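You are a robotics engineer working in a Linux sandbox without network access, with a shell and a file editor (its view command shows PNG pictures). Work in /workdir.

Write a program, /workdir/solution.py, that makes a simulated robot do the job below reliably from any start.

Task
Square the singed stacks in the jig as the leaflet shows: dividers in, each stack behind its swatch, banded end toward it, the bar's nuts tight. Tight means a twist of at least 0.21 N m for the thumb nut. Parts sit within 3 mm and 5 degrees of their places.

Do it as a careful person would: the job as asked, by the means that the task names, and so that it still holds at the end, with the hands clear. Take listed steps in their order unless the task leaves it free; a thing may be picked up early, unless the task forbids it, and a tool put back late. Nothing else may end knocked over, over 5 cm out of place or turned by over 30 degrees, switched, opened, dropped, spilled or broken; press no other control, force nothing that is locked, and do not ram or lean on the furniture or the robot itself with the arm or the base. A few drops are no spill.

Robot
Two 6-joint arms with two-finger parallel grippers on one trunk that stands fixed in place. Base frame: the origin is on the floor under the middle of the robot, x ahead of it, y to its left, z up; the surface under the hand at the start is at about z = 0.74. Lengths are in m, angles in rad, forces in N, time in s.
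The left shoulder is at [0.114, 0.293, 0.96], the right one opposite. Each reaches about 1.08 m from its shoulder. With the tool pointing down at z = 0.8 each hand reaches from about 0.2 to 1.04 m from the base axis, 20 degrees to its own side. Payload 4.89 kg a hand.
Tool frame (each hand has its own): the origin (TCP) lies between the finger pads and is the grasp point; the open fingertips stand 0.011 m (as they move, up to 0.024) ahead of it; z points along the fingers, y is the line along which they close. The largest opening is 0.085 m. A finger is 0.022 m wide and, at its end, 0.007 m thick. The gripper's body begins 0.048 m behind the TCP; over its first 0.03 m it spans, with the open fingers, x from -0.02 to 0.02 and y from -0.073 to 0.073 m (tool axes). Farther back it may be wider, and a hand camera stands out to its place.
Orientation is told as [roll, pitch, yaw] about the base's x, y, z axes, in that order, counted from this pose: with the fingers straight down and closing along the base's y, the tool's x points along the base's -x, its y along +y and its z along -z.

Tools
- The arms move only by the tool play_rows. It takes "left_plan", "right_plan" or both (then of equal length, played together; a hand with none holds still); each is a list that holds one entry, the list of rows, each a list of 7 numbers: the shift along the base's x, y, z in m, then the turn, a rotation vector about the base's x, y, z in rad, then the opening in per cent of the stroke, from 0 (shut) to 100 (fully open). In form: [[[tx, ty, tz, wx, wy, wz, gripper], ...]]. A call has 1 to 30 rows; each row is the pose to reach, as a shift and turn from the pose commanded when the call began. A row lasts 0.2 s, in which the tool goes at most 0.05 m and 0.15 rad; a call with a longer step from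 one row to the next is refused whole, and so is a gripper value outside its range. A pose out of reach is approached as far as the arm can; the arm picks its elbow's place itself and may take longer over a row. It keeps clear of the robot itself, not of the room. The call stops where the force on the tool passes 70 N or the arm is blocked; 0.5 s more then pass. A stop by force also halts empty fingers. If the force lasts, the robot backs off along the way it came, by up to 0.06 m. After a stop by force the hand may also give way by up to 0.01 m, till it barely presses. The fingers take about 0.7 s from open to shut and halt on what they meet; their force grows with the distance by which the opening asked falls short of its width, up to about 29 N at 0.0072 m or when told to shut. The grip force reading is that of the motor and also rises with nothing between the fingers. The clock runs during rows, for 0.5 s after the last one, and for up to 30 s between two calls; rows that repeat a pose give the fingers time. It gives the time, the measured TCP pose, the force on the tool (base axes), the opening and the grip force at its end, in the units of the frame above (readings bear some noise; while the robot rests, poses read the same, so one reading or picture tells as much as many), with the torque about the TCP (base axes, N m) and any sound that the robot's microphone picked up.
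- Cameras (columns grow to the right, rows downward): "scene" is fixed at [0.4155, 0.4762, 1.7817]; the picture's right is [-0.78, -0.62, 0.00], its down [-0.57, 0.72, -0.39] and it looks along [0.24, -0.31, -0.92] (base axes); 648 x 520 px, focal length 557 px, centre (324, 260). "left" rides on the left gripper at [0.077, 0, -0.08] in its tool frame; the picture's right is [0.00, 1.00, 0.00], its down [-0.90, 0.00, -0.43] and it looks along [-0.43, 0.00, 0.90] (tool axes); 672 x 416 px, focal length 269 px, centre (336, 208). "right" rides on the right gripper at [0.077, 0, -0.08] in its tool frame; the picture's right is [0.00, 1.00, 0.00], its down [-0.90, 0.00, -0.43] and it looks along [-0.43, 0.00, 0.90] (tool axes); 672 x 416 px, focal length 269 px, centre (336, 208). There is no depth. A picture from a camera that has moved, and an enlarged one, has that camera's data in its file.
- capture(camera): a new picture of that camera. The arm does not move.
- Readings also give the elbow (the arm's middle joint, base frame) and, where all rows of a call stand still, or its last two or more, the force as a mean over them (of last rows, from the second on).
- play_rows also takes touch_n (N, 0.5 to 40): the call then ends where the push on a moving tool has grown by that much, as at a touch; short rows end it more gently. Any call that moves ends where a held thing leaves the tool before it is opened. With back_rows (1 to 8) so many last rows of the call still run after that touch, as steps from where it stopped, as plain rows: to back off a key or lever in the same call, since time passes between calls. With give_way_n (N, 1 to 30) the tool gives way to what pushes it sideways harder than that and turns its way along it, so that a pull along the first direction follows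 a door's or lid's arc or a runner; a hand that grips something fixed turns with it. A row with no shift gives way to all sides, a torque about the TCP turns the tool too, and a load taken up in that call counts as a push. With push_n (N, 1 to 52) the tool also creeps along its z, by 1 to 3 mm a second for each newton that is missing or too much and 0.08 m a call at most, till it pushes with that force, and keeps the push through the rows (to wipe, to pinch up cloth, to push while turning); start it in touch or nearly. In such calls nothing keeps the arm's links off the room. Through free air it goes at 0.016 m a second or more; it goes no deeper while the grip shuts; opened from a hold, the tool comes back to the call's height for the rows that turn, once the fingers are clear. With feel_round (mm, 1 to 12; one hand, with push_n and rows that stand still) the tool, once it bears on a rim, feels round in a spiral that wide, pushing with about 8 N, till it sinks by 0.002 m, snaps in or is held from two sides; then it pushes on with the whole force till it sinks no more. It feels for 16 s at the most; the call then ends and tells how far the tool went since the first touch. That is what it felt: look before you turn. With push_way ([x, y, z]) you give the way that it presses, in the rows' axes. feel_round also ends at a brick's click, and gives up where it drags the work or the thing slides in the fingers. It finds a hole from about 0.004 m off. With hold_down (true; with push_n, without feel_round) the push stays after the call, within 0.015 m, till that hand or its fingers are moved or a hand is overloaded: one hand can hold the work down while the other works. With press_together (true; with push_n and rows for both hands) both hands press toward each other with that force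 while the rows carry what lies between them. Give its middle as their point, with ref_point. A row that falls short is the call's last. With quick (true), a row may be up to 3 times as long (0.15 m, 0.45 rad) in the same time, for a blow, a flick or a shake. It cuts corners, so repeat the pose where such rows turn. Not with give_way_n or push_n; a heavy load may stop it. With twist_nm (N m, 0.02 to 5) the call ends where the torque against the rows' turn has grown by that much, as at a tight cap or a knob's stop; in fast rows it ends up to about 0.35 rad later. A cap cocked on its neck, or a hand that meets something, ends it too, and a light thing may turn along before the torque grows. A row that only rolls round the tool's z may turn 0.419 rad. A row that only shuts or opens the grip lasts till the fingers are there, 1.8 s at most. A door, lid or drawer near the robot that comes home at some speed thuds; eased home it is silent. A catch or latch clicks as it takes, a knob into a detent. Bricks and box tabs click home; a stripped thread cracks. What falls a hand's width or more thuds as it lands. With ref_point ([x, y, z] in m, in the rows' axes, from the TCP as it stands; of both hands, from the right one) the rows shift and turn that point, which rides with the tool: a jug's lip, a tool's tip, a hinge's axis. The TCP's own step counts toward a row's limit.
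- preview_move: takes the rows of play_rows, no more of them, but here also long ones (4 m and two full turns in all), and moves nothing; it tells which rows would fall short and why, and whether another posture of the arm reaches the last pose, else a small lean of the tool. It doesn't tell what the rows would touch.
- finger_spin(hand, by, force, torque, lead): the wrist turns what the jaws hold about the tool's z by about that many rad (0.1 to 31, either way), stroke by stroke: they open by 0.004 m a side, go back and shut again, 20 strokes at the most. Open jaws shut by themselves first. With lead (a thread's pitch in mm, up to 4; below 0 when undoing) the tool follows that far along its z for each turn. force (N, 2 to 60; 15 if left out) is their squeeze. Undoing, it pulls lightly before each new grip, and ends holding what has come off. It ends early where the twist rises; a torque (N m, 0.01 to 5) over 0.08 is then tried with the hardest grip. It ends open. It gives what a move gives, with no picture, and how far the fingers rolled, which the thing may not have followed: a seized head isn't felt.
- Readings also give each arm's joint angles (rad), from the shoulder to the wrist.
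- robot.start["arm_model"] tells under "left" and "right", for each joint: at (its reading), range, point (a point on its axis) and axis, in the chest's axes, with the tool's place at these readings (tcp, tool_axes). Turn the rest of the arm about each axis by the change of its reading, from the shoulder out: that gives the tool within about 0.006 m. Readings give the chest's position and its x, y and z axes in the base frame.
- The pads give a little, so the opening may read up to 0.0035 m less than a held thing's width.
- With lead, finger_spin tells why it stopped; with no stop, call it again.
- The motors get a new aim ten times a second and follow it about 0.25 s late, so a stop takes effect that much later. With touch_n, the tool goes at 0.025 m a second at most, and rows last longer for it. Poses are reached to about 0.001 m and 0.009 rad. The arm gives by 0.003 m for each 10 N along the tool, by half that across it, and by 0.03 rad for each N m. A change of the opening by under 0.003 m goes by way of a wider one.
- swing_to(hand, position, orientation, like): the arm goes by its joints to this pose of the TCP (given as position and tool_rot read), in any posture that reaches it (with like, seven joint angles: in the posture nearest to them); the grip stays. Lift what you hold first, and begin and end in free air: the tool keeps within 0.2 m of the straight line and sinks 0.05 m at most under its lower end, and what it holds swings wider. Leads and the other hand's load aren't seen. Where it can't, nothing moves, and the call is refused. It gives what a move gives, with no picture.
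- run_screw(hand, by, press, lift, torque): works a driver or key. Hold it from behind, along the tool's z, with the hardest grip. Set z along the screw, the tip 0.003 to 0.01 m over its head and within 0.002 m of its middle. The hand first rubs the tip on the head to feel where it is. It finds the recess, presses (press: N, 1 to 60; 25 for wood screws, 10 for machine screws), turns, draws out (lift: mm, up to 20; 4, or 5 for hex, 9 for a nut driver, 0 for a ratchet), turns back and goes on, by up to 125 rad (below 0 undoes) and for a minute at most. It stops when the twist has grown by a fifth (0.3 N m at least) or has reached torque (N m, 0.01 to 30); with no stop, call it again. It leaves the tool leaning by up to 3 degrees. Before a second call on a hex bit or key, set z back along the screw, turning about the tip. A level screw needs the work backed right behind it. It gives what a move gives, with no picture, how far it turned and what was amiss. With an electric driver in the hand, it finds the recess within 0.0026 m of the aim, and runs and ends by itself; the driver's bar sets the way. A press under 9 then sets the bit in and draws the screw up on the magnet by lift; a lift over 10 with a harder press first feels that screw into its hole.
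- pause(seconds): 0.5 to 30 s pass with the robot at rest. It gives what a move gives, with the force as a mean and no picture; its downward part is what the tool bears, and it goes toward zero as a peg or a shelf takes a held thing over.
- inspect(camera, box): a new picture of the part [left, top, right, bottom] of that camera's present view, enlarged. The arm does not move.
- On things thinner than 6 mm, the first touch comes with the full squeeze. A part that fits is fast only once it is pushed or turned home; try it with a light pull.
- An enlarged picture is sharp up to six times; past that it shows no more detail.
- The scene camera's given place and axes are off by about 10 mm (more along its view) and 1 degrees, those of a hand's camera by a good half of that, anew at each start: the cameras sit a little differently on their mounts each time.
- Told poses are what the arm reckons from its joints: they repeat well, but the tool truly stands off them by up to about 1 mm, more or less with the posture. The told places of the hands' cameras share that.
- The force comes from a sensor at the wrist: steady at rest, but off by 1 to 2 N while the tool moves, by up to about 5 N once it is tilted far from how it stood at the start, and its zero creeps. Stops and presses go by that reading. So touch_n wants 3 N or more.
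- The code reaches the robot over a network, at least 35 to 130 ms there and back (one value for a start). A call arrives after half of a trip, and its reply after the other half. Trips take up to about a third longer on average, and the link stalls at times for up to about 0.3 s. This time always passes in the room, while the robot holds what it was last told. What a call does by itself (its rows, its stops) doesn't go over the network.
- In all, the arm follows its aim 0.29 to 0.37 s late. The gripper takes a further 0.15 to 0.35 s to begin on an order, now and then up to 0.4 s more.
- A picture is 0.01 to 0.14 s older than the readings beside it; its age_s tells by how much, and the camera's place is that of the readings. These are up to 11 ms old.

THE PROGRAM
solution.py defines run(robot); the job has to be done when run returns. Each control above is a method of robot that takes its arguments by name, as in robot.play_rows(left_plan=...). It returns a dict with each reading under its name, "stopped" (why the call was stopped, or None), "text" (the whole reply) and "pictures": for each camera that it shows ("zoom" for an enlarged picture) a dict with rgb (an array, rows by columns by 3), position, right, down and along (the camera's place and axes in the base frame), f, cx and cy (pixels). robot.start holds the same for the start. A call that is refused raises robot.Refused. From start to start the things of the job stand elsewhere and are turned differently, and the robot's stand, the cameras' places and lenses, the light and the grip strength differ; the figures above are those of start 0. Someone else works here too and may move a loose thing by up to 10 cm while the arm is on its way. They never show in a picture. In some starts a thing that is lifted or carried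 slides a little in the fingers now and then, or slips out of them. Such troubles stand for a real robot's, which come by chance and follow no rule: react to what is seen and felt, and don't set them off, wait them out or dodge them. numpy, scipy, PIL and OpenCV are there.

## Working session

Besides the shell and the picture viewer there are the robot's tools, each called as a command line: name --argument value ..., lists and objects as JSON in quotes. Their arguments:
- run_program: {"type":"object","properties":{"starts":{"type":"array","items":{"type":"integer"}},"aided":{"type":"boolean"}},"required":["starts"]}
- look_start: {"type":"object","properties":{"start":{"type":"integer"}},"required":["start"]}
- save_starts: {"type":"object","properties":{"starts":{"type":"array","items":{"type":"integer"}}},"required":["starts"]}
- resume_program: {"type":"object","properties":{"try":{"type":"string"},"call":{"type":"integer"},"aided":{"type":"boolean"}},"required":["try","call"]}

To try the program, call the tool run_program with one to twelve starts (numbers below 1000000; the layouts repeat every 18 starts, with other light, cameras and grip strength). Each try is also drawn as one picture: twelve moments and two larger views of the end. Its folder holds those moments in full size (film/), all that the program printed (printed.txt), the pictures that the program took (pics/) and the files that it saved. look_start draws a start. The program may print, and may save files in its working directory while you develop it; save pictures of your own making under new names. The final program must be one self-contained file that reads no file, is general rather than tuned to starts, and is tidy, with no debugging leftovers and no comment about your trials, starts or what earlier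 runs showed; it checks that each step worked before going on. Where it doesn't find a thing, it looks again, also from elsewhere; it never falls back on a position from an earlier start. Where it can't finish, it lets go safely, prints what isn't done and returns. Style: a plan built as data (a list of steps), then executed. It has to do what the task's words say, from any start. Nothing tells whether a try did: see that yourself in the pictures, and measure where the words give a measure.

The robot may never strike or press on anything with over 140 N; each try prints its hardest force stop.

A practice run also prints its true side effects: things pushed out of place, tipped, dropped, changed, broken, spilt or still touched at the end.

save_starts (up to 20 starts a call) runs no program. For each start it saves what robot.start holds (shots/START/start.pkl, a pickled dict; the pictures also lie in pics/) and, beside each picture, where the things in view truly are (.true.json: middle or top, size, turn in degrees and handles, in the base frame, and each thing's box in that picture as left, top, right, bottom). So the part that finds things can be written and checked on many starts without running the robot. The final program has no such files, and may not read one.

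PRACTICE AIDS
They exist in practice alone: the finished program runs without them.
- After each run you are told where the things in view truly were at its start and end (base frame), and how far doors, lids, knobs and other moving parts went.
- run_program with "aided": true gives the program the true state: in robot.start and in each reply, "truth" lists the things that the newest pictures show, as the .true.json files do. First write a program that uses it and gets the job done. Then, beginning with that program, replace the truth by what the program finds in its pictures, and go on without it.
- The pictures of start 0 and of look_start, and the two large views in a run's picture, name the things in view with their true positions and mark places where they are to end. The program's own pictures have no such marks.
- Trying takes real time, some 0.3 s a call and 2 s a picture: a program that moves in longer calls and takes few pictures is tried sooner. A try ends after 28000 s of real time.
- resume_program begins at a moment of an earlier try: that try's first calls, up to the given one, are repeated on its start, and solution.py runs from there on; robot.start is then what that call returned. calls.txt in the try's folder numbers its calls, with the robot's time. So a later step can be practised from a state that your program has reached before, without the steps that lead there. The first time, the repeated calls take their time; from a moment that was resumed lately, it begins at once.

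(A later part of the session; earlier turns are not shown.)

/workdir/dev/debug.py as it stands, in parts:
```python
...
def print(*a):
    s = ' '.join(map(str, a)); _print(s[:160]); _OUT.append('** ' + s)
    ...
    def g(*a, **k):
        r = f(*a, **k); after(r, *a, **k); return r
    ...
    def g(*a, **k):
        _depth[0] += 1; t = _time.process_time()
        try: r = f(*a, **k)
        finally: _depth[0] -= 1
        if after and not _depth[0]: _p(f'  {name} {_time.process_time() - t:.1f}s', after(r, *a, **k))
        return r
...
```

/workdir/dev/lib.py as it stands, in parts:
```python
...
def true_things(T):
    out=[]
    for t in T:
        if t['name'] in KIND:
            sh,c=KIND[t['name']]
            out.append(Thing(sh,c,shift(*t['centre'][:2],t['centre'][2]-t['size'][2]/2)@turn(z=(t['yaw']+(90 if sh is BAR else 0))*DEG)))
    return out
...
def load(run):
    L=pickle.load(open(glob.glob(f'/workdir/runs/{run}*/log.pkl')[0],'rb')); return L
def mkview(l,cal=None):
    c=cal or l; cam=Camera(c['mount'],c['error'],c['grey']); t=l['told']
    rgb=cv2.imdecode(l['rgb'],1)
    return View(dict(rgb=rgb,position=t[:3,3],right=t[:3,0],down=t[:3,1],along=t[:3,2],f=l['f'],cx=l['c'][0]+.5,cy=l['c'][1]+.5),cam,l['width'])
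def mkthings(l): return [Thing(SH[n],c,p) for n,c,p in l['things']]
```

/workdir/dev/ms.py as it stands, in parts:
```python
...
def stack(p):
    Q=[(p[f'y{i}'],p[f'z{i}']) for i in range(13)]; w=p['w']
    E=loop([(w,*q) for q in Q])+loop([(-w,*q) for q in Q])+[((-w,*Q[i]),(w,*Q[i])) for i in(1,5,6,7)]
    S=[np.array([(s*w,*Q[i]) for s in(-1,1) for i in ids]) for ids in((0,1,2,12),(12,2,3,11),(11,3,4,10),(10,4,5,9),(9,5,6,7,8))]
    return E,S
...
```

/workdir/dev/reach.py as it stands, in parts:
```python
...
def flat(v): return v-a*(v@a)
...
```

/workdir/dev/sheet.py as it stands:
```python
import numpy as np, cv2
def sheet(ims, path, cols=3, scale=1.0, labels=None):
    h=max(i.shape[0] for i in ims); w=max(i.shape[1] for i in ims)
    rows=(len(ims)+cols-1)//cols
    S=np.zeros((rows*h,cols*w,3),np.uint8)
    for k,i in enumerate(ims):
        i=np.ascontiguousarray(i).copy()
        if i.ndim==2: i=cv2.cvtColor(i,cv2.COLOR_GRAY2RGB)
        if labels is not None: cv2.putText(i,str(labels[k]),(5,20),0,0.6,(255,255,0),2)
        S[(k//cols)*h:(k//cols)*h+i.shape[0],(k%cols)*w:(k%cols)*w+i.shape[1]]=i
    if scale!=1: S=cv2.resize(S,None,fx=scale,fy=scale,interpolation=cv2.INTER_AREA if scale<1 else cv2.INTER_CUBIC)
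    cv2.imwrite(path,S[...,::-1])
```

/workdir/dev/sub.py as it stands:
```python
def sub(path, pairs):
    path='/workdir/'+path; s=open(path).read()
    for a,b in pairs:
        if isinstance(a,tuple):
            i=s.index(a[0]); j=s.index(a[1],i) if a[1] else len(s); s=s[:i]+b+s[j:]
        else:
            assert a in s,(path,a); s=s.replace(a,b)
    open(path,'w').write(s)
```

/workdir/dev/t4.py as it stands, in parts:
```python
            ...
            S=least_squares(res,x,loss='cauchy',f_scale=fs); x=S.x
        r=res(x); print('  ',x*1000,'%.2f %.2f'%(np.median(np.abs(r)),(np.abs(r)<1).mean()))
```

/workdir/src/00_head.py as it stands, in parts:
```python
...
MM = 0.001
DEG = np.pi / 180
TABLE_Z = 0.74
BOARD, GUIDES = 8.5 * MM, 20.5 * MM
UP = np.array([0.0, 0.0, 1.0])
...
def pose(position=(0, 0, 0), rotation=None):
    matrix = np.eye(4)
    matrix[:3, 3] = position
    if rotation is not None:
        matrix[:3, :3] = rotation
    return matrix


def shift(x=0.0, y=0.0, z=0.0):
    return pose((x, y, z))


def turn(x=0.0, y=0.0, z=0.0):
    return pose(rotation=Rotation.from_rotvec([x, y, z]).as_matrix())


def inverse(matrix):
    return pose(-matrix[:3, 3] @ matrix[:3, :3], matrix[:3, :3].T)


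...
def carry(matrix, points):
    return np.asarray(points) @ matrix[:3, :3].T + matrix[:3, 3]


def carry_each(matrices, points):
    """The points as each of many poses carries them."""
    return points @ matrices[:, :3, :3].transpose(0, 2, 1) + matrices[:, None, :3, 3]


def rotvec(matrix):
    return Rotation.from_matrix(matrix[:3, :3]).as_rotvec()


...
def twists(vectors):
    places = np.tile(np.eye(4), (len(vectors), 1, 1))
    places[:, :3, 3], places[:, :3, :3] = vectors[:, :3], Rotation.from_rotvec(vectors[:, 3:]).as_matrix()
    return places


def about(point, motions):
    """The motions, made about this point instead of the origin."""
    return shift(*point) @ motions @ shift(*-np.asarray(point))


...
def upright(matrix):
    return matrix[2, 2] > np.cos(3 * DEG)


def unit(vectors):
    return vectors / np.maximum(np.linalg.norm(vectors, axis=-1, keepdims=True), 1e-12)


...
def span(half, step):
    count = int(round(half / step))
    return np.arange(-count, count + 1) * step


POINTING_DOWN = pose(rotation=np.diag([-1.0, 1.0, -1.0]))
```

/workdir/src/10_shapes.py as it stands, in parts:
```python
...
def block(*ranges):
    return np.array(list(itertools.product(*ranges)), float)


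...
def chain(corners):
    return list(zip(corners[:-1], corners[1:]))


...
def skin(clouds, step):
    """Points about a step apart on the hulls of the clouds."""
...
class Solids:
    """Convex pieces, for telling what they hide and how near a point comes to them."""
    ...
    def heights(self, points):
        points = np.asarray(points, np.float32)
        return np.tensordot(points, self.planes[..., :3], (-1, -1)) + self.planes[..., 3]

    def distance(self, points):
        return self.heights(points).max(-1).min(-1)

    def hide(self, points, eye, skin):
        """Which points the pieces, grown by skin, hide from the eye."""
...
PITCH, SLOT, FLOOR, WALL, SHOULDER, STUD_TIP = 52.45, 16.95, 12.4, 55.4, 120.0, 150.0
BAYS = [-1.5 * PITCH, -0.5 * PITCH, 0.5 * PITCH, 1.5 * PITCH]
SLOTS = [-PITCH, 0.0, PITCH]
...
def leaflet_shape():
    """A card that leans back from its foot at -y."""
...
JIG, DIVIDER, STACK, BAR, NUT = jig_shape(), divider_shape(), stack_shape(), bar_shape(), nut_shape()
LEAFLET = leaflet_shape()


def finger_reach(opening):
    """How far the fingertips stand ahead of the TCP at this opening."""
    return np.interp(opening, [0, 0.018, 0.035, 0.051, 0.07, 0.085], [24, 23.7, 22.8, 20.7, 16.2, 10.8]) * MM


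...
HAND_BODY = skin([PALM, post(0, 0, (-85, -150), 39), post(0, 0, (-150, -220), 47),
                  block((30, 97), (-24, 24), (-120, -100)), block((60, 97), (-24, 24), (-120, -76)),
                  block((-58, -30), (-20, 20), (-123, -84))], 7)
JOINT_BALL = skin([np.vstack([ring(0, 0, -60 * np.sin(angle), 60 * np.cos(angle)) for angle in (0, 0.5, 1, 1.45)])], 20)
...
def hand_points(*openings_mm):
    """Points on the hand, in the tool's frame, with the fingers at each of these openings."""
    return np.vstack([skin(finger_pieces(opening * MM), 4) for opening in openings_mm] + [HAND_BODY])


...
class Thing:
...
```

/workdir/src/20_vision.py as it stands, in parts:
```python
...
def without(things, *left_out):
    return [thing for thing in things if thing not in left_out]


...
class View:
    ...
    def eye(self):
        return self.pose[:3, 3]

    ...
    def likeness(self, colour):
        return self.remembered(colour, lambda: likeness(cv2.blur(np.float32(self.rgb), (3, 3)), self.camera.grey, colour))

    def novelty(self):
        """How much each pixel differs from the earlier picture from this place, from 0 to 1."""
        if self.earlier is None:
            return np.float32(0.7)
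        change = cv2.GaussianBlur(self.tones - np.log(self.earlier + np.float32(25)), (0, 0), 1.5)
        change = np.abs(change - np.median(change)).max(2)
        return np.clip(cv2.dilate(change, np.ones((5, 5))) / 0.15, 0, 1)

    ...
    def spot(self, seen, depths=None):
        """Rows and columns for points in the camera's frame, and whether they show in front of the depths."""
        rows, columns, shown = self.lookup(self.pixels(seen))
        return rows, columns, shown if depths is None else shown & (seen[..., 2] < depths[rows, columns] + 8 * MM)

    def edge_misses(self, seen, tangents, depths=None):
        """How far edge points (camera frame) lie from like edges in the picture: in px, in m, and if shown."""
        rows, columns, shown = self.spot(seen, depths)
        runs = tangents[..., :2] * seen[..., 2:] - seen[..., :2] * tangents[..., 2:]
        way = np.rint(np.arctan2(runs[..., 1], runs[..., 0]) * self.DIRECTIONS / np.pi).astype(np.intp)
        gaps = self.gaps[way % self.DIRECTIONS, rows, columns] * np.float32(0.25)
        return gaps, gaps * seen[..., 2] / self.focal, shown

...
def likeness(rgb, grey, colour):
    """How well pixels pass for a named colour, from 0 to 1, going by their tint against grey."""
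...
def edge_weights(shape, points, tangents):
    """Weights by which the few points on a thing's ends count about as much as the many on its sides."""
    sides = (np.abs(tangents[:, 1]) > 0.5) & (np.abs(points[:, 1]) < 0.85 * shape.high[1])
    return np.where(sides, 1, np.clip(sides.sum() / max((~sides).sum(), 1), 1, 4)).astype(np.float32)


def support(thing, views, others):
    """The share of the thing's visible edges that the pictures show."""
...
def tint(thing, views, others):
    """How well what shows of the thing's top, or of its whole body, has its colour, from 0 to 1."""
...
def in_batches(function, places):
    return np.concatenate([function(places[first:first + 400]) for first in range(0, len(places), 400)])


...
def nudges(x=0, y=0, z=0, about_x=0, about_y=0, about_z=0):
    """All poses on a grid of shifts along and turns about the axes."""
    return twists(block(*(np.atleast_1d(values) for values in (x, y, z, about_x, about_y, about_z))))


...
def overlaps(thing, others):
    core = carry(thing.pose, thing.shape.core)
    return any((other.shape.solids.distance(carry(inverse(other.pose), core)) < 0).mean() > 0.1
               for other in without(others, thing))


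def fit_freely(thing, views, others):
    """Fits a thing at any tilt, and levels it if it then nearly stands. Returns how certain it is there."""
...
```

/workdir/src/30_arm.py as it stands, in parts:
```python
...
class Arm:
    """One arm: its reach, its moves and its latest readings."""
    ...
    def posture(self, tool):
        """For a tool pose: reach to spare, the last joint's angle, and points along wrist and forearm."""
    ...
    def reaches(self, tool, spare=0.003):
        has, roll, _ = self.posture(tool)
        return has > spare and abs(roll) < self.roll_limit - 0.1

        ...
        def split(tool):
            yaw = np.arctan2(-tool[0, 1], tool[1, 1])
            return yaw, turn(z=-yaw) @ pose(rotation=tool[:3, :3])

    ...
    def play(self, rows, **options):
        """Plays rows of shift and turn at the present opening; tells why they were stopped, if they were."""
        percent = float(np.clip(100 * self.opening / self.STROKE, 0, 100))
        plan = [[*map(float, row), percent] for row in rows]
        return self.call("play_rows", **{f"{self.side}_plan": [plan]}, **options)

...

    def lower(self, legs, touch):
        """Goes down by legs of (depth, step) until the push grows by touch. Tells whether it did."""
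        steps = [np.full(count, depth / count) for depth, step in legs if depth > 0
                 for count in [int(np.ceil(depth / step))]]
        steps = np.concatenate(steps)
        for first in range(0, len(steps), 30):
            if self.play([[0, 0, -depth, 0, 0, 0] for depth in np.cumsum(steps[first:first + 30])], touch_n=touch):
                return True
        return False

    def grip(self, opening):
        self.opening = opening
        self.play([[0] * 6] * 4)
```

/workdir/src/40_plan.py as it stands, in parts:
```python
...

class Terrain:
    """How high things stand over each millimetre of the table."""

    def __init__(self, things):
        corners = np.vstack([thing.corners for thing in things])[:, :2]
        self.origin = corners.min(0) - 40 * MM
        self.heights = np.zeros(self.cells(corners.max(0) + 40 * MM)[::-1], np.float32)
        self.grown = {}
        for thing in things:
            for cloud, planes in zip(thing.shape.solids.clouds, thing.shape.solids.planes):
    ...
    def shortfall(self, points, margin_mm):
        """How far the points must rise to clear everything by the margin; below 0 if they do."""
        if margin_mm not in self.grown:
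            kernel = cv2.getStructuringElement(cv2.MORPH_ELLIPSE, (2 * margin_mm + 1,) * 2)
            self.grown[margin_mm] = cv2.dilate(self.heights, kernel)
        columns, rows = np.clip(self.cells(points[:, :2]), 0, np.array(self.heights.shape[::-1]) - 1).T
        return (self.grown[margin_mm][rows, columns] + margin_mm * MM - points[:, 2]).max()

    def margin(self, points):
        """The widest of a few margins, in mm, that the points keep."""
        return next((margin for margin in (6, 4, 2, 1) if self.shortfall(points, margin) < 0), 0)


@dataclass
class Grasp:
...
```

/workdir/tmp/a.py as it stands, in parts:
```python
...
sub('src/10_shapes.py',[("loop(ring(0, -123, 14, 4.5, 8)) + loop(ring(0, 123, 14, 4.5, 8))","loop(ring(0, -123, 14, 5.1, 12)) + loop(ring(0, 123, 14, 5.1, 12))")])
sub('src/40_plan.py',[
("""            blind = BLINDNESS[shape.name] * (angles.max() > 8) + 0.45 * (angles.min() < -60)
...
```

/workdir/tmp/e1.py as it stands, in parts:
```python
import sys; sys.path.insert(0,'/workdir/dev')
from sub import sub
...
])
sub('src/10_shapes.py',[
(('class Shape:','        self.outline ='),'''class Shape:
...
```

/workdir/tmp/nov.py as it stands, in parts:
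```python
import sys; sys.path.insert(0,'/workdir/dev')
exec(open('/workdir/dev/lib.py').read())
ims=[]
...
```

```bash
cd /workdir && cat > src/25_hunt.py <<'E'
class Terrain:
    """How high things stand over each millimetre of the table."""

    def __init__(self, things, floor=0.0):
        corners = np.vstack([thing.corners for thing in things])[:, :2]
        self.origin = corners.min(0) - 40 * MM
        self.heights = np.full(self.cells(corners.max(0) + 40 * MM)[::-1], floor, np.float32)
        self.grown = {}
        for thing in things:
            for cloud, planes in zip(thing.shape.solids.clouds, thing.shape.solids.planes):
                self.add(carry(thing.pose, cloud), planes @ inverse(thing.pose))

    def cells(self, places):
        return np.rint((places - self.origin) / MM).astype(np.int32)

    def add(self, corners, planes):
        cells = self.cells(corners[:, :2])
        low, high = cells.min(0), cells.max(0) + 1
        covered = cv2.fillConvexPoly(np.zeros((high - low)[::-1], np.uint8), cv2.convexHull(cells - low), 1)
        x, y = np.meshgrid(*(self.origin[axis] + np.arange(low[axis], high[axis]) * MM for axis in (0, 1)))
        tops = np.min([-(a * x + b * y + d) / c for a, b, c, d in planes if c > 0.1], 0)
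        patch = self.heights[low[1]:high[1], low[0]:high[0]]
        np.maximum(patch, covered * np.minimum(tops, corners[:, 2].max()), out=patch, casting="unsafe")

    def shortfall(self, points, margin_mm):
        """How far the points must rise to clear everything by the margin; below 0 if they do."""
        if margin_mm not in self.grown:
            kernel = cv2.getStructuringElement(cv2.MORPH_ELLIPSE, (2 * abs(margin_mm) + 1,) * 2)
            self.grown[margin_mm] = (cv2.dilate if margin_mm > 0 else cv2.erode)(self.heights, kernel)
        cells = np.clip(self.cells(points[..., :2]), 0, np.array(self.heights.shape[::-1]) - 1)
        return (self.grown[margin_mm][cells[..., 1], cells[..., 0]] + margin_mm * MM - points[..., 2]).max(-1)

    def margin(self, points):
        """The widest of a few margins, in mm, that the points keep."""
        return next((margin for margin in (6, 4, 2, 1) if self.shortfall(points, margin) < 0), 0)


class Hunt:
    """A search for a thing that may lie any way up, among things whose places are known.

    Many random poses are drawn where the views show its colour, and the best of them climb by random steps.
    """

    # Poses kept, tries for each, and length of a step in mm.
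    ROUNDS = [(2400, 8, 10), (1200, 12, 8), (600, 20, 6), (200, 40, 5), (200, 40, 4), (200, 40, 3), (80, 60, 2), (40, 80, 1.3)]

    def __init__(self, thing, views, others, table):
        def few(values, count):
            return np.float32(values[np.linspace(0, len(values) - 1, min(count, len(values))).astype(int)])

        self.thing, self.shape, self.views, self.others, self.table = thing, thing.shape, views, others, table
        self.random = np.random.default_rng(len(views))
        self.points, self.tangents = (few(values, 100) for values in self.shape.all_edges)
        self.core, self.skin = few(self.shape.core, 24), few(self.shape.skin, 150)
        self.weights = edge_weights(self.shape, self.points, self.tangents)
        self.ways = np.float32(unit(self.random.normal(size=(200, 3))))
        self.facing = np.array([~self.shape.solids.hide(self.points, way, -0.5 * MM) for way in self.ways * 10])
        self.terrain = Terrain(others, table)
        self.layers = []
        for view in views:
            depths = view.depths(others)
            explained = view.depths([other for other in others if other.colour == thing.colour]) < depths + MM
            colour = view.likeness(thing.colour) * (0.3 + 0.7 * view.novelty()) * np.where(explained & (depths < 9), 0.5, 1)
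            self.layers.append((view, depths, np.float32(colour)))

    def seeds(self, cells, count):
        """Random poses that rest on the terrain over the cells, most of them with a face downward."""
        voxels = np.vstack([np.c_[cells, np.full(len(cells), self.table + height)] for height in np.arange(0.01, 0.2, 0.02)])
        voxels = voxels[np.abs(self.terrain.shortfall(voxels[:, None], 8) + 0.035) < 0.05]
        votes, voters = np.ones(len(voxels)), 0
        for view, depths, colour in self.layers:
            rows, columns, shown = view.spot(carry(inverse(view.pose), voxels), depths)
            votes[shown] *= cv2.dilate(colour, np.ones((5, 5)))[rows, columns][shown] + 0.01
            voters = voters + shown
        chances = votes ** (5 / np.maximum(voters, 1)) * np.minimum(voters, 2) ** 3 + 1e-12
        voxels = self.random.choice(voxels, count, p=chances / chances.sum())
        hull = ConvexHull(self.shape.solids.corners)
        areas = np.linalg.norm(np.cross(*np.diff(hull.points[hull.simplices], axis=1).transpose(1, 0, 2)), axis=1)
        ups = self.random.choice(np.vstack([UP, -hull.equations[:, :3]]), count, p=np.r_[0.2, 0.8 * areas / areas.sum()])
        ups = unit(ups + self.random.normal(size=(count, 3)) * self.random.choice([0, 0.1, 0.4], (count, 1)))
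        aheads = unit(np.cross(ups, self.random.normal(size=(count, 3))))
        places = np.tile(np.eye(4), (count, 1, 1))
        places[:, :3, :3] = np.stack([aheads, np.cross(ups, aheads), ups], 1)
        places[:, :3, 3] = voxels - (places[:, :3, :3] @ self.random.choice(self.core, count)[..., None])[..., 0]
        places[:, 2, 3] += in_batches(lambda batch: self.terrain.shortfall(carry_each(batch, self.skin), -3), places) + 6 * MM
        return places

    def rate(self, places, slack):
        """How well each pose agrees with the edges, the colours and the terrain, from 0 to 1."""
        on_edges = edges_shown = in_colour = core_shown = 0
        for view, depths, colour in self.layers:
            relative = np.float32(inverse(view.pose) @ places)
            rows, columns, shown = view.spot(carry_each(relative, self.core), depths)
            if shown.any():
                in_colour, core_shown = in_colour + (colour[rows, columns] * shown).sum(1), core_shown + shown.sum(1)
                axes = relative[:, :3, :3]
                toward_eye = -carry_each(relative, np.float32([self.shape.middle])) @ axes
                _, misses, shown = view.edge_misses(carry_each(relative, self.points), self.tangents @ axes.transpose(0, 2, 1), depths)
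                shown &= self.facing[(toward_eye[:, 0] @ self.ways.T).argmax(1)]
                on_edges = on_edges + (np.clip(1 - misses / slack, 0, 1) * shown) @ self.weights
                edges_shown = edges_shown + shown @ self.weights
        points = carry_each(places, self.skin)
        unrest = np.maximum(self.terrain.shortfall(points, -5), 0) + np.maximum(-self.terrain.shortfall(points, 10) - 12 * MM, 0)
        return (on_edges / (edges_shown + 0.4 * self.weights.sum()) * (0.1 + in_colour / (core_shown + 0.3 * len(self.core)))
                * np.exp(-unrest / (15 * MM)))

    def climb(self, places, tries, step):
        """Moves each pose to the best of some tries round it. Returns the poses, the best first."""
        half = (self.shape.high - self.shape.low) / 2
        steps = self.random.normal(size=(len(places), tries, 6)) * step / np.r_[1, 1, 1, np.sqrt(half @ half - half ** 2)]
        steps *= self.random.random(steps.shape) < 0.5
        steps[:, :1] = 0
        tried = places[:, None] @ about(self.shape.middle, twists(steps.reshape(-1, 6))).reshape(-1, tries, 4, 4)
        scores = in_batches(lambda batch: self.rate(batch, 2 * MM + 1.2 * step), tried.reshape(-1, 4, 4)).reshape(-1, tries)
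        return tried[np.arange(len(tried)), scores.argmax(1)][np.argsort(-scores.max(1))]

    def distinct(self, places, count):
        """The first few of the poses that put the thing in different rooms."""
        found, clouds = [], carry_each(places, self.shape.solids.corners)
        while len(places) and len(found) < count:
            found.append(places[0])
            apart = np.linalg.norm(clouds[:, :, None] - clouds[0], axis=-1).min(2).max(1) > 10 * MM
            places, clouds = places[apart], clouds[apart]
        return np.array(found)

    def run(self, cells, guesses):
        """The likeliest finds as (certainty, thing), the best first."""
        places = np.concatenate([self.climb(self.seeds(cells, 40000), 1, 10 * MM)[:2400], np.repeat(guesses, 10, 0)])
        half_turns = about(self.shape.middle, twists(np.c_[np.zeros((3, 3)), np.pi * np.eye(3)]))
        for number, (kept, tries, step) in enumerate(self.ROUNDS):
            if number:
                places = places[:kept]
            if number == 4 and self.shape.period == 360:
                places = np.concatenate([places, np.repeat((self.distinct(places, 6)[:, None] @ half_turns).reshape(-1, 4, 4), 5, 0)])
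            places = self.climb(places, tries, step * MM)
        finds = [Thing(self.shape, self.thing.colour, place) for place in [*self.distinct(places, 6), *guesses]]
        finds = [(fit_freely(find, self.views, self.others), find) for find in finds]
        return sorted([entry for entry in finds if not overlaps(entry[1], self.others)], key=lambda entry: -entry[0])


E
python3 - <<'E'
import sys; sys.path.insert(0,'/workdir/dev')
from sub import sub
sub('src/40_plan.py',[(('class Terrain','@dataclass'),'')])
E
cat > tmp/h1.py <<'E'
import sys; sys.path.insert(0,'/workdir/dev')
exec(open('/workdir/dev/lib.py').read())
import resource
def cells(c,r):
    q=block(span(r,7*MM),span(r,7*MM)); return q[np.linalg.norm(q,axis=1)<r]+c[:2]
run=sys.argv[1]; L=load(run); n=len(L); cal=L[-1]
views=[mkview(l,cal) for l in L[n-8:n-3]]
for v,l in zip(views,L): v.earlier=cv2.imdecode(l['rgb'],1)
T=mkthings(L[-1]); ims=[]
for i,t in enumerate(T): print(i,t,t.middle*1e3,'%.2f %.2f'%(support(t,views,T),tint(t,views,T)))
for i in map(int,sys.argv[2].split(',')):
    t=T[i]; t0=time.process_time()
    H=Hunt(t,views,without(T,t),T[0].pose[2,3]); r=H.run(cells(t.middle,0.35),[shift(x=0.1)@t.pose])
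    print(t,'%.0fs'%(time.process_time()-t0),[('%.2f'%c,(f.middle*1e3).round().tolist(),f.pose[2,:3].round(2).tolist()) for c,f in r[:3]])
print(resource.getrusage(0).ru_maxrss//1024)
E
python3 tmp/h1.py 016_start32 5,7,10,8,1
```

```text
0 wooden jig [761.4  226.09 814.93] 0.79 1.00
1 red divider [761.78 225.74 788.5 ] 0.87 1.00
2 red divider [723.59 189.81 786.94] 0.84 1.00
3 red divider [799.13 263.1  788.34] 0.86 0.95
4 blue stack [780.12 245.16 806.61] 0.71 0.99
5 brown stack [1003.25  533.17  802.12] 0.11 0.44
6 black stack [816.94 281.26 806.89] 0.71 0.90
7 grey stack [552.1  121.53 801.76] 0.81 1.00
8 brass nut [803.8  566.92 757.2 ] 0.93 1.00
9 brass nut [921.6  649.55 757.68] 0.98 1.00
10 steel bar [410.11  -7.41 754.94] 0.97 1.00
11 white leaflet [889.01 -21.12 870.44] 0.93 0.69
brown stack 7s [('0.68', [961.0, 500.0, 802.0], [-0.0, 0.0, 1.0]), ('0.68', [961.0, 500.0, 802.0], [-0.0, 0.0, 1.0]), ('0.00', [1098.0, 532.0, 808.0], [0.07, 0.08, 0.99])]
grey stack 8s [('0.81', [552.0, 122.0, 802.0], [0.0, 0.0, 1.0]), ('0.59', [555.0, 121.0, 798.0], [-0.02, 0.08, 1.0]), ('0.58', [552.0, 119.0, 796.0], [0.0, -0.07, 1.0])]
steel bar 7s [('0.97', [410.0, -7.0, 755.0], [0.0, 0.0, 1.0]), ('0.97', [410.0, -7.0, 755.0], [-0.0, -0.0, 1.0]), ('0.97', [410.0, -7.0, 755.0], [-0.0, -0.0, 1.0])]
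brass nut 4s [('0.95', [804.0, 567.0, 757.0], [-0.0, -0.0, 1.0]), ('0.00', [904.0, 568.0, 756.0], [-0.0, -0.0, 1.0])]
red divider 9s [('0.88', [762.0, 226.0, 789.0], [0.0, 0.0, 1.0]), ('0.70', [761.0, 226.0, 792.0], [-0.01, -0.05, 1.0]), ('0.64', [751.0, 237.0, 789.0], [-0.0, -0.0, 1.0])]
256
```

```bash
cd /workdir && cat > src/40_plan.py <<'E'
# -------------------------------------------------------- grasps and moves

@dataclass
class Grasp:
    """The tool's pose in a thing's frame, the thing's width there, and what speaks against the grasp.

    lever runs from where the pads touch to the centre of mass, in breadths of that contact.
    blindness counts only where the grasp is to seat the thing.
    """
    hold: np.ndarray
    width: float
    lever: np.ndarray
    cost: float
    blindness: float = np.inf

    def hand(self, play):
        return hand_points(round(self.width / MM), round(min(self.width + play, Arm.STROKE) / MM))


PAD = block(span(10 * MM, 2 * MM), [0], -np.arange(1, 38, 2) * MM)
SIDEWAYS = pose(rotation=[[0, 0, -1], [-1, 0, 0], [0, 1, 0]])
HEFT = {DIVIDER: 0.35, STACK: 0.6, BAR: 0.6, NUT: 0.0}
BLINDNESS = {DIVIDER: 1.5, STACK: 1.5, BAR: 8.0}
# Where the fingers can span a thing's height: slopes in degrees and places along it in mm.
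CROSSINGS = {DIVIDER: ([0], span(70, 10)), STACK: ([13, 17, 21], np.arange(-56, -20, 4)), BAR: ([0], span(60, 20))}


def grasp_at(shape, tips, width, touching):
    """The grasp with the fingertips at this pose and these points of the pads on the thing."""
    mass = shape.middle + ((0, -7.5 * MM, 3 * MM) if shape is STACK else 0)
    contact = touching.mean(0)
    breadth = 2 * np.linalg.norm(touching - contact, axis=1).mean()
    return Grasp(tips @ shift(z=-finger_reach(width)), width, (mass - contact) / breadth, 3.5 * (1 - len(touching) / len(PAD)))


def blindness(shape, hold):
    """How poorly the hand's camera would see where a held thing ends."""
    points, tangents = shape.outline
    ends = points[(np.abs(tangents[:, 0]) > 0.9) & (np.abs(np.abs(points[:, 1]) - 0.105) < 0.025)]
    eye = np.array([77, 0, -80]) * MM
    sights = carry(inverse(hold), ends) - eye
    angles = np.arctan2(sights[:, 0], sights[:, 2]) / DEG
    slant = unit(ends[angles.argmax()] - carry(hold, eye))[1]
    return BLINDNESS[shape] * (1 if angles.max() > 8 else min(1, 1.5 * slant ** 2)) + 0.3 * (angles.min() < -60)


def thickness_grasps(shape):
    """Grasps across the thickness: from above and, where the underside differs, from below."""
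    sides = [pose(), about(shape.middle, turn(x=np.pi))][:1 + (shape.period == 360)]
    leans = [lean * DEG for lean in span(70, 5) if abs(lean) >= 40 or lean % 10 == 0]
    for side, y in itertools.product(sides, span(shape.high[1] - 14 * MM, 6 * MM)):
        column = block([0], [y], np.arange(0, 0.12, 0.5 * MM))
        top = column[shape.solids.distance(carry(side, column)) < 1e-6][:, 2].max()
        for lean, half_turn in itertools.product(leans, (0, 1)):
            depths = [12 * (1 - np.cos(lean)) - 11 * np.sin(abs(lean))] if shape is BAR else [0, 5, 10, 15, 20, 25]
            for depth in depths:
                tips = (side @ shift(0, y, top - depth * MM) @ turn(x=lean) @ turn(z=(half_turn + 0.5) * np.pi)
                        @ POINTING_DOWN @ shift(z=12 * MM))
                touching = carry(tips, PAD)[shape.solids.distance(carry(tips, PAD)) < 0]
                if len(touching) >= 40:
                    grasp = grasp_at(shape, tips, 2 * shape.high[0], touching)
                    grasp.blindness = blindness(shape, grasp.hold)
                    yield grasp


def height_grasps(shape):
    """Grasps across the height, for a thing that lies on its side."""
    half, leans = shape.high[0], np.array([0, 15, 30, 35, 40, 45, 50, 55, -15, -30, -35, -40, -45, -50, -55]) * DEG
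    for slope, place, lean, side in itertools.product(*CROSSINGS[shape], leans, (1, -1)):
        outline = carry(turn(x=-slope * DEG), shape.edges[0])
        for depth, half_turn in itertools.product(np.arange(2 * half - 3.5 * MM, 9 * MM, -3 * MM), (0, 1)):
            tips = (shift(side * (half - depth + 11 * MM * np.sin(abs(lean))), place * MM)
                    @ turn(z=lean + (side < 0) * np.pi) @ SIDEWAYS @ turn(z=half_turn * np.pi))
            touching = carry(tips, PAD)[np.abs(carry(tips, PAD)[:, 0]) < half]
            between = outline[np.abs(outline[:, 1] - touching[:, 1].mean()) < np.ptp(touching[:, 1]) / 2 + 2.5 * MM, 2]
            width, centred = np.ptp(between), turn(x=slope * DEG) @ shift(z=(between.min() + between.max()) / 2)
            if width < Arm.STROKE - 3.5 * MM:
                grasp = grasp_at(shape, centred @ tips, width, carry(centred, touching))
                grasp.cost += max(width - 76 * MM, 0) / (3 * MM)
                yield grasp


def nut_grasps():
    """Grasps across the rim. Only those along the axis can screw it on."""
    axis = block([0], [0], np.linspace(0, NUT.high[2], 17))
    tries = [(0, 0, 4.25), *itertools.product((-60, -45, -25, 25, 45, 60), (-4, 0, 4), (-3, 0, 3))]
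    for yaw, (lean, aside, deep) in itertools.product(range(0, 360, 15), tries):
        tips = shift(*NUT.middle) @ turn(z=yaw * DEG) @ turn(y=lean * DEG) @ POINTING_DOWN @ shift(aside * MM, 0, deep * MM)
        x, _, z = carry(inverse(tips), axis).T
        held = np.mean((np.abs(x) < 11 * MM) & (z < 0))
        if held > 0.3:
            yield Grasp(tips @ shift(z=-finger_reach(29 * MM)), 29 * MM, np.zeros(3), 3 * (1 - held), np.inf if lean else 0)


@functools.lru_cache
def grasps(shape):
    return list(nut_grasps() if shape is NUT else itertools.chain(thickness_grasps(shape), height_grasps(shape)))


class Ground:
    """Where the table or a board is bare, going by colour, within an outline that is known to lie on the table."""

    STEP = 5 * MM

    def __init__(self, views, things, outline, table):
        self.origin = outline.min_bound - 2 * self.STEP
        self.grid = np.dstack(np.meshgrid(*(np.arange(low, high + 2 * self.STEP, self.STEP)
                                            for low, high in zip(self.origin, outline.max_bound)), indexing="ij"))
        self.inside = -(self.grid @ outline.equations[:, :2].T + outline.equations[:, 2]).max(-1)
        self.room, self.level = np.zeros((2, *self.inside.shape))
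        depths = [cv2.erode(view.depths(things), np.ones((7, 7))) for view in views]
        for colour, level in (("grey", table), ("green", table + BOARD)):
            points, votes = np.dstack([self.grid, np.full(self.inside.shape, level)]), 0
            for view, in_front in zip(views, depths):
                rows, columns, shown = view.spot(carry(inverse(view.pose), points), in_front)
                votes = votes + shown * (view.likeness(colour)[rows, columns] - 0.6)
            bare = (votes > 0) & (self.inside > 0)
            self.room[bare] = cv2.distanceTransform(np.uint8(bare), cv2.DIST_L2, 3)[bare] * self.STEP
            self.level[bare] = level

    def places(self, shape, stance):
        """Poses in which a shape in this stance has bare ground under it, and how unsafe each is."""
        points = carry(stance, shape.skin)
        centring = shift(*-carry(stance, shape.middle)[:2], -points[:, 2].min())
        foot = carry(centring, points[points[:, 2] < points[:, 2].min() + GUIDES])
        spots = np.dstack([self.grid, self.level])[::4, ::4][self.room[::4, ::4] > 15 * MM]
        places = (twists(np.c_[spots, 0 * spots])[:, None] @ nudges(about_z=np.arange(0, 360, 30) * DEG)).reshape(-1, 4, 4)
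        cells = np.rint((carry_each(places, foot[::3])[..., :2] - self.origin) / self.STEP).astype(int)
        under = tuple(np.clip(cells, 0, np.array(self.room.shape) - 1).transpose(2, 0, 1))
        room, inside = self.room[under].min(1), self.inside[under].min(1)
        costs = np.maximum(1 - room / (25 * MM), 0) + 2 * np.maximum(1 - inside / 0.1, 0)
        return (places @ centring @ stance)[room > 9 * MM], costs[room > 9 * MM]


@dataclass
class Move:
    """Taking a thing by a grasp to a goal: its seat (final), or a place to stand for a while."""
    thing: Thing
    grasp: Grasp
    goal: np.ndarray
    cost: float
    final: bool


MARGIN_COST = {6: 0, 4: 0.2, 2: 0.7, 1: 2.0, 0: np.inf}
PLAY_TO_TAKE, PLAY_TO_LEAVE, STAND_OFF = 9 * MM, 5 * MM, 0.09
# How a thing may be set down on its way to its seat, from the last stop to the first: upright, on end or tipping, flat.
STANCES = {
    DIVIDER: [[pose()], [turn(x=90 * DEG), turn(x=-90 * DEG)], [turn(y=90 * DEG), turn(y=-90 * DEG)]],
    STACK: [[pose()], [turn(x=86.1 * DEG)], [turn(y=90 * DEG), turn(y=-90 * DEG)]],
    BAR: [[pose()], [turn(y=45 * DEG), turn(y=-45 * DEG)]],
    NUT: [[pose()]],
}


class Planner:
    """Finds the moves of one thing among obstacles."""

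    def __init__(self, arm, thing, obstacles, table, ground):
        self.arm, self.thing, self.shape, self.table, self.ground = arm, thing, thing.shape, table, ground
        self.terrain, self.grasps = Terrain(obstacles), grasps(thing.shape)
        self.approaches = np.array([grasp.hold[:3, 2] for grasp in self.grasps])
        self.torques = np.cross([grasp.hold[:3, 1] for grasp in self.grasps], [grasp.lever for grasp in self.grasps])

    def stance_costs(self, place):
        """For each grasp, how awkward the hand's lean and the load's pull on the pads are with the thing at this pose."""
        leans = np.arccos(np.clip(-self.approaches @ place[2, :3], -1, 1)) / DEG
        pulls = HEFT[self.shape] * np.abs(self.torques @ place[2, :3]) ** 1.5
        return np.where(leans < 72, (leans / 40) ** 2 + pulls, np.inf) / 2

    def suits(self, place, grasp):
        """Whether the hand keeps clear of the thing itself and of what it rests on."""
        thing, tool, hand = Thing(self.shape, "", place), place @ grasp.hold, grasp.hand(PLAY_TO_TAKE)
        floor = min(thing.corners[:, 2].min(), self.table + GUIDES)
        return (carry(tool, hand)[:, 2].min() > floor + 1.2 * MM
                and self.shape.solids.distance(carry(grasp.hold, HAND_BODY)).min() > 5 * MM
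                and (upright(place) or Terrain([thing]).shortfall(carry(tool @ shift(z=-STAND_OFF), hand), 6) < 0))

    def room_cost(self, place, grasp, play):
        """How tight it is for the arm to work the fingers with the thing at this pose, and to come and go."""
        tool = place @ grasp.hold
        path = [tool] if upright(place) else [tool @ shift(z=-back) for back in np.linspace(0, STAND_OFF, 5)]
        if carry(tool, HAND_BODY)[:, 2].min() < self.table + GUIDES + 3 * MM:
            return np.inf
        if not all(self.arm.reaches(stop) for stop in (tool, path[-1], shift(z=0.13) @ tool)):
            return np.inf
        spare, _, links = self.arm.posture(tool)
        balls = (links[:, None] + JOINT_BALL).reshape(-1, 3)
        if self.terrain.shortfall(balls, 6) > 0 or balls[:, 2].min() < self.table + GUIDES:
            return np.inf
        hand = carry_each(np.array(path), grasp.hand(play)).reshape(-1, 3)
        return MARGIN_COST[self.terrain.margin(hand)] + max(0, 1 - spare / 0.015)

    def moves(self, start, goals, goal_costs, final):
        """Moves from a start to goals of one stance, the handiest first."""
        costs = np.array([grasp.cost + (grasp.blindness if final else 0) for grasp in self.grasps])
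        costs += self.stance_costs(start) + self.stance_costs(goals[0])
        found, bound = [], np.inf
        for cost, grasp in ((costs[index], self.grasps[index]) for index in np.argsort(costs)):
            if cost >= bound:
                break
            cost += min(self.room_cost(start, grasp, PLAY_TO_TAKE), 1 + self.room_cost(start, grasp, PLAY_TO_LEAVE)) \
                if self.suits(start, grasp) else np.inf
            if cost < bound and self.suits(goals[0], grasp):
                for goal, goal_cost in zip(goals, goal_costs):
                    total = cost + goal_cost + self.room_cost(goal, grasp, PLAY_TO_LEAVE)
                    total += 0.05 * np.linalg.norm(rotvec(inverse(start) @ goal))
                    found.append(Move(self.thing, grasp, goal, total, final))
                    bound = min(bound, total if final else total - goal_cost - 0.7)
        return sorted([move for move in found if move.cost < np.inf], key=lambda move: move.cost)

    def parkings(self, start, stances):
        """Moves from a start to bare ground, in any of the stances."""
        found = []
        for stance in stances if self.ground else []:
            places, costs = self.ground.places(self.shape, stance)
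            if len(places):
                points = carry_each(places, self.shape.skin[::7])
                costs += sum(0.7 * (self.terrain.shortfall(points, margin) > 0) for margin in (25, 50))
                costs += np.where(self.terrain.shortfall(points, 12) > 0, np.inf, 0)
                costs += 2 * np.linalg.norm(places[:, :2, 3] - start[:2, 3], axis=1)
                costs += 10 * np.maximum(np.linalg.norm(places[:, :2, 3] - self.arm.base[:2], axis=1) - 0.75, 0)
                best = np.argsort(costs)[:240]
                found += self.moves(start, places[best], costs[best], final=False)
        return sorted(found, key=lambda move: move.cost)

    def first_move(self, start, seats, stops=3):
        """The first move on a way from a start to one of the seats, with at most so many stops; None if there is none."""
        direct = self.moves(start, seats, np.zeros(len(seats)), final=True)
        if direct:
            return direct[0]
        for later_stops, stances in enumerate(STANCES[self.shape][:stops]):
            for move in self.parkings(start, stances)[:12:2]:
                tipping = self.shape is BAR and later_stops
                if tipping or self.first_move(move.goal, seats, later_stops):
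                    return move
        return None

    def move_aside(self):
        """A move to bare ground, as near to upright as can be; None if there is none."""
        return next((move for stances in STANCES[self.shape] for move in self.parkings(self.thing.pose, stances)), None)


E
python3 - <<'E'
import sys; sys.path.insert(0,'/workdir/dev')
from sub import sub
sub('src/30_arm.py',[(('    def lower(','    def grip('),'''    def feel(self, way, legs, touch):
        """Goes one way by legs of (length, step) until the push grows by touch. Tells whether it did."""
        steps = np.concatenate([np.full(count, length / count) for length, step in legs if length > 0
                                for count in [int(np.ceil(length / step))]])
        for first in range(0, len(steps), 30):
            if self.play([[*way * length, 0, 0, 0] for length in np.cumsum(steps[first:first + 30])], touch_n=touch):
                return True
        return False

'''),
('''        self.opening = opening
        self.play''','''        self.opening = min(opening, self.STROKE)
        self.play''')])
sub('src/10_shapes.py',[('LEAFLET = leaflet_shape()\n','LEAFLET = leaflet_shape()\nSNAG = Solids([block((-11, 11), (-4, 4), (-20, 0))])\n')]) if 0 else None
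E
cat > dev/t7.py <<'E'
from lib import *
class R: pass
t0=time.time(); print([len(grasps(s)) for s in (DIVIDER,STACK,BAR,NUT)],time.time()-t0, len(hand_points(16,25)))
def desc(g):
    z=g.hold[:3,2]; tip=carry(g.hold,[0,0,finger_reach(g.width)])
    return 'y%+.0f z%.0f l%+.0f c%s'%(tip[1]*1e3,tip[2]*1e3,np.arctan2(z[1],-z[2])/DEG,'+' if g.hold[1,0]>0 else '-')
def bg(arm,t,T,seats):
    m=Planner(arm,t,without(T,t),TABLE_Z,None).first_move(t.pose,seats)
    return m and (m.cost,m.grasp,m.goal)
for s in map(int,sys.argv[1:]):
    r=R(); r.start=pickle.load(open(f'../shots/{s}/start.pkl','rb')); arm=Arm(r,'left')
    TT={}
    for f in glob.glob(f'../shots/{s}/pics/*.true.json'):
        for t in json.load(open(f))['things']: TT[t['name']+str(t['centre'])]=t
    T=true_things(TT.values()); l=[t for t in TT.values() if t['name']=='squaring leaflet']
    if l: T.append(Thing(LEAFLET,'white',shift(*l[0]['centre'][:2],TABLE_Z)@turn(z=l[0]['yaw']*DEG)))
    jig=[t for t in T if t.shape is JIG][0]; t0=time.time(); o=''
    slots=list(SLOTS)
    for t in sorted([t for t in T if t.shape is DIVIDER],key=lambda t:-np.linalg.norm(t.middle-arm.base)):
        b=bg(arm,t,T,[jig.pose@shift(x*MM,0,FLOOR*MM)@turn(z=a) for x in slots for a in (0,np.pi)])
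        if b: t.pose=b[2]; x=(inverse(jig.pose)@t.pose)[0,3]/MM; slots=[k for k in slots if abs(k-x)>1]; o+=' D%.1f %s @%.0f|'%(b[0],desc(b[1]),x)
        else: o+=' D NONE|'
    for c,x in (('blue',1),('black',0),('brown',3),('grey',2)):
        for t in [t for t in T if t.colour==c]:
            b=bg(arm,t,T,[jig.pose@shift(BAYS[x]*MM,0,FLOOR*MM)])
            if b: t.pose=b[2]; o+=' %s%.1f %s|'%(c[:3],b[0],desc(b[1]))
            else: o+=' %s NONE|'%c
    for t in [t for t in T if t.shape is BAR]:
        b=bg(arm,t,T,[jig.pose@shift(0,-0.004,SHOULDER*MM)@turn(z=a) for a in (np.pi/2,-np.pi/2)])
        o+=' bar%.1f %s'%(b[0],desc(b[1])) if b else ' bar NONE'
    print(s,'%.0fs'%(time.time()-t0),o)
E
cd dev && python3 t7.py 0 3 14
```

```text
[9612, 18956, 3586, 888] 3.655956983566284 5600
0 3s  D2.6 y-14 z43 l+20 c- @-52| D2.3 y+48 z32 l+0 c+ @0| D1.1 y+30 z32 l+0 c+ @52| blu1.1 y-6 z78 l+0 c-| bla2.6 y-22 z77 l+10 c-| bro1.9 y-30 z77 l+0 c-| gre1.7 y-6 z73 l+0 c+| bar6.4 y+42 z2 l+0 c+
3 4s  D3.5 y-32 z38 l+20 c- @-52| D2.4 y+36 z38 l+0 c+ @0| D2.1 y-22 z38 l+10 c- @52| blu1.0 y-6 z78 l+0 c-| bla2.5 y-22 z77 l+10 c-| bro2.0 y-22 z77 l+10 c+| gre1.5 y-6 z73 l+0 c-| bar6.5 y+42 z2 l+0 c+
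14 5s  D7.9 y-55 z55 l+70 c+ @-52| D2.7 y+62 z33 l+10 c+ @52| D2.0 y-14 z43 l+20 c- @0| blu1.1 y-6 z78 l+0 c-| bla2.5 y-22 z77 l+10 c-| bro2.9 y-6 z80 l+30 c+| gre1.5 y-6 z73 l+0 c-| bar6.5 y+42 z2 l+0 c+
```

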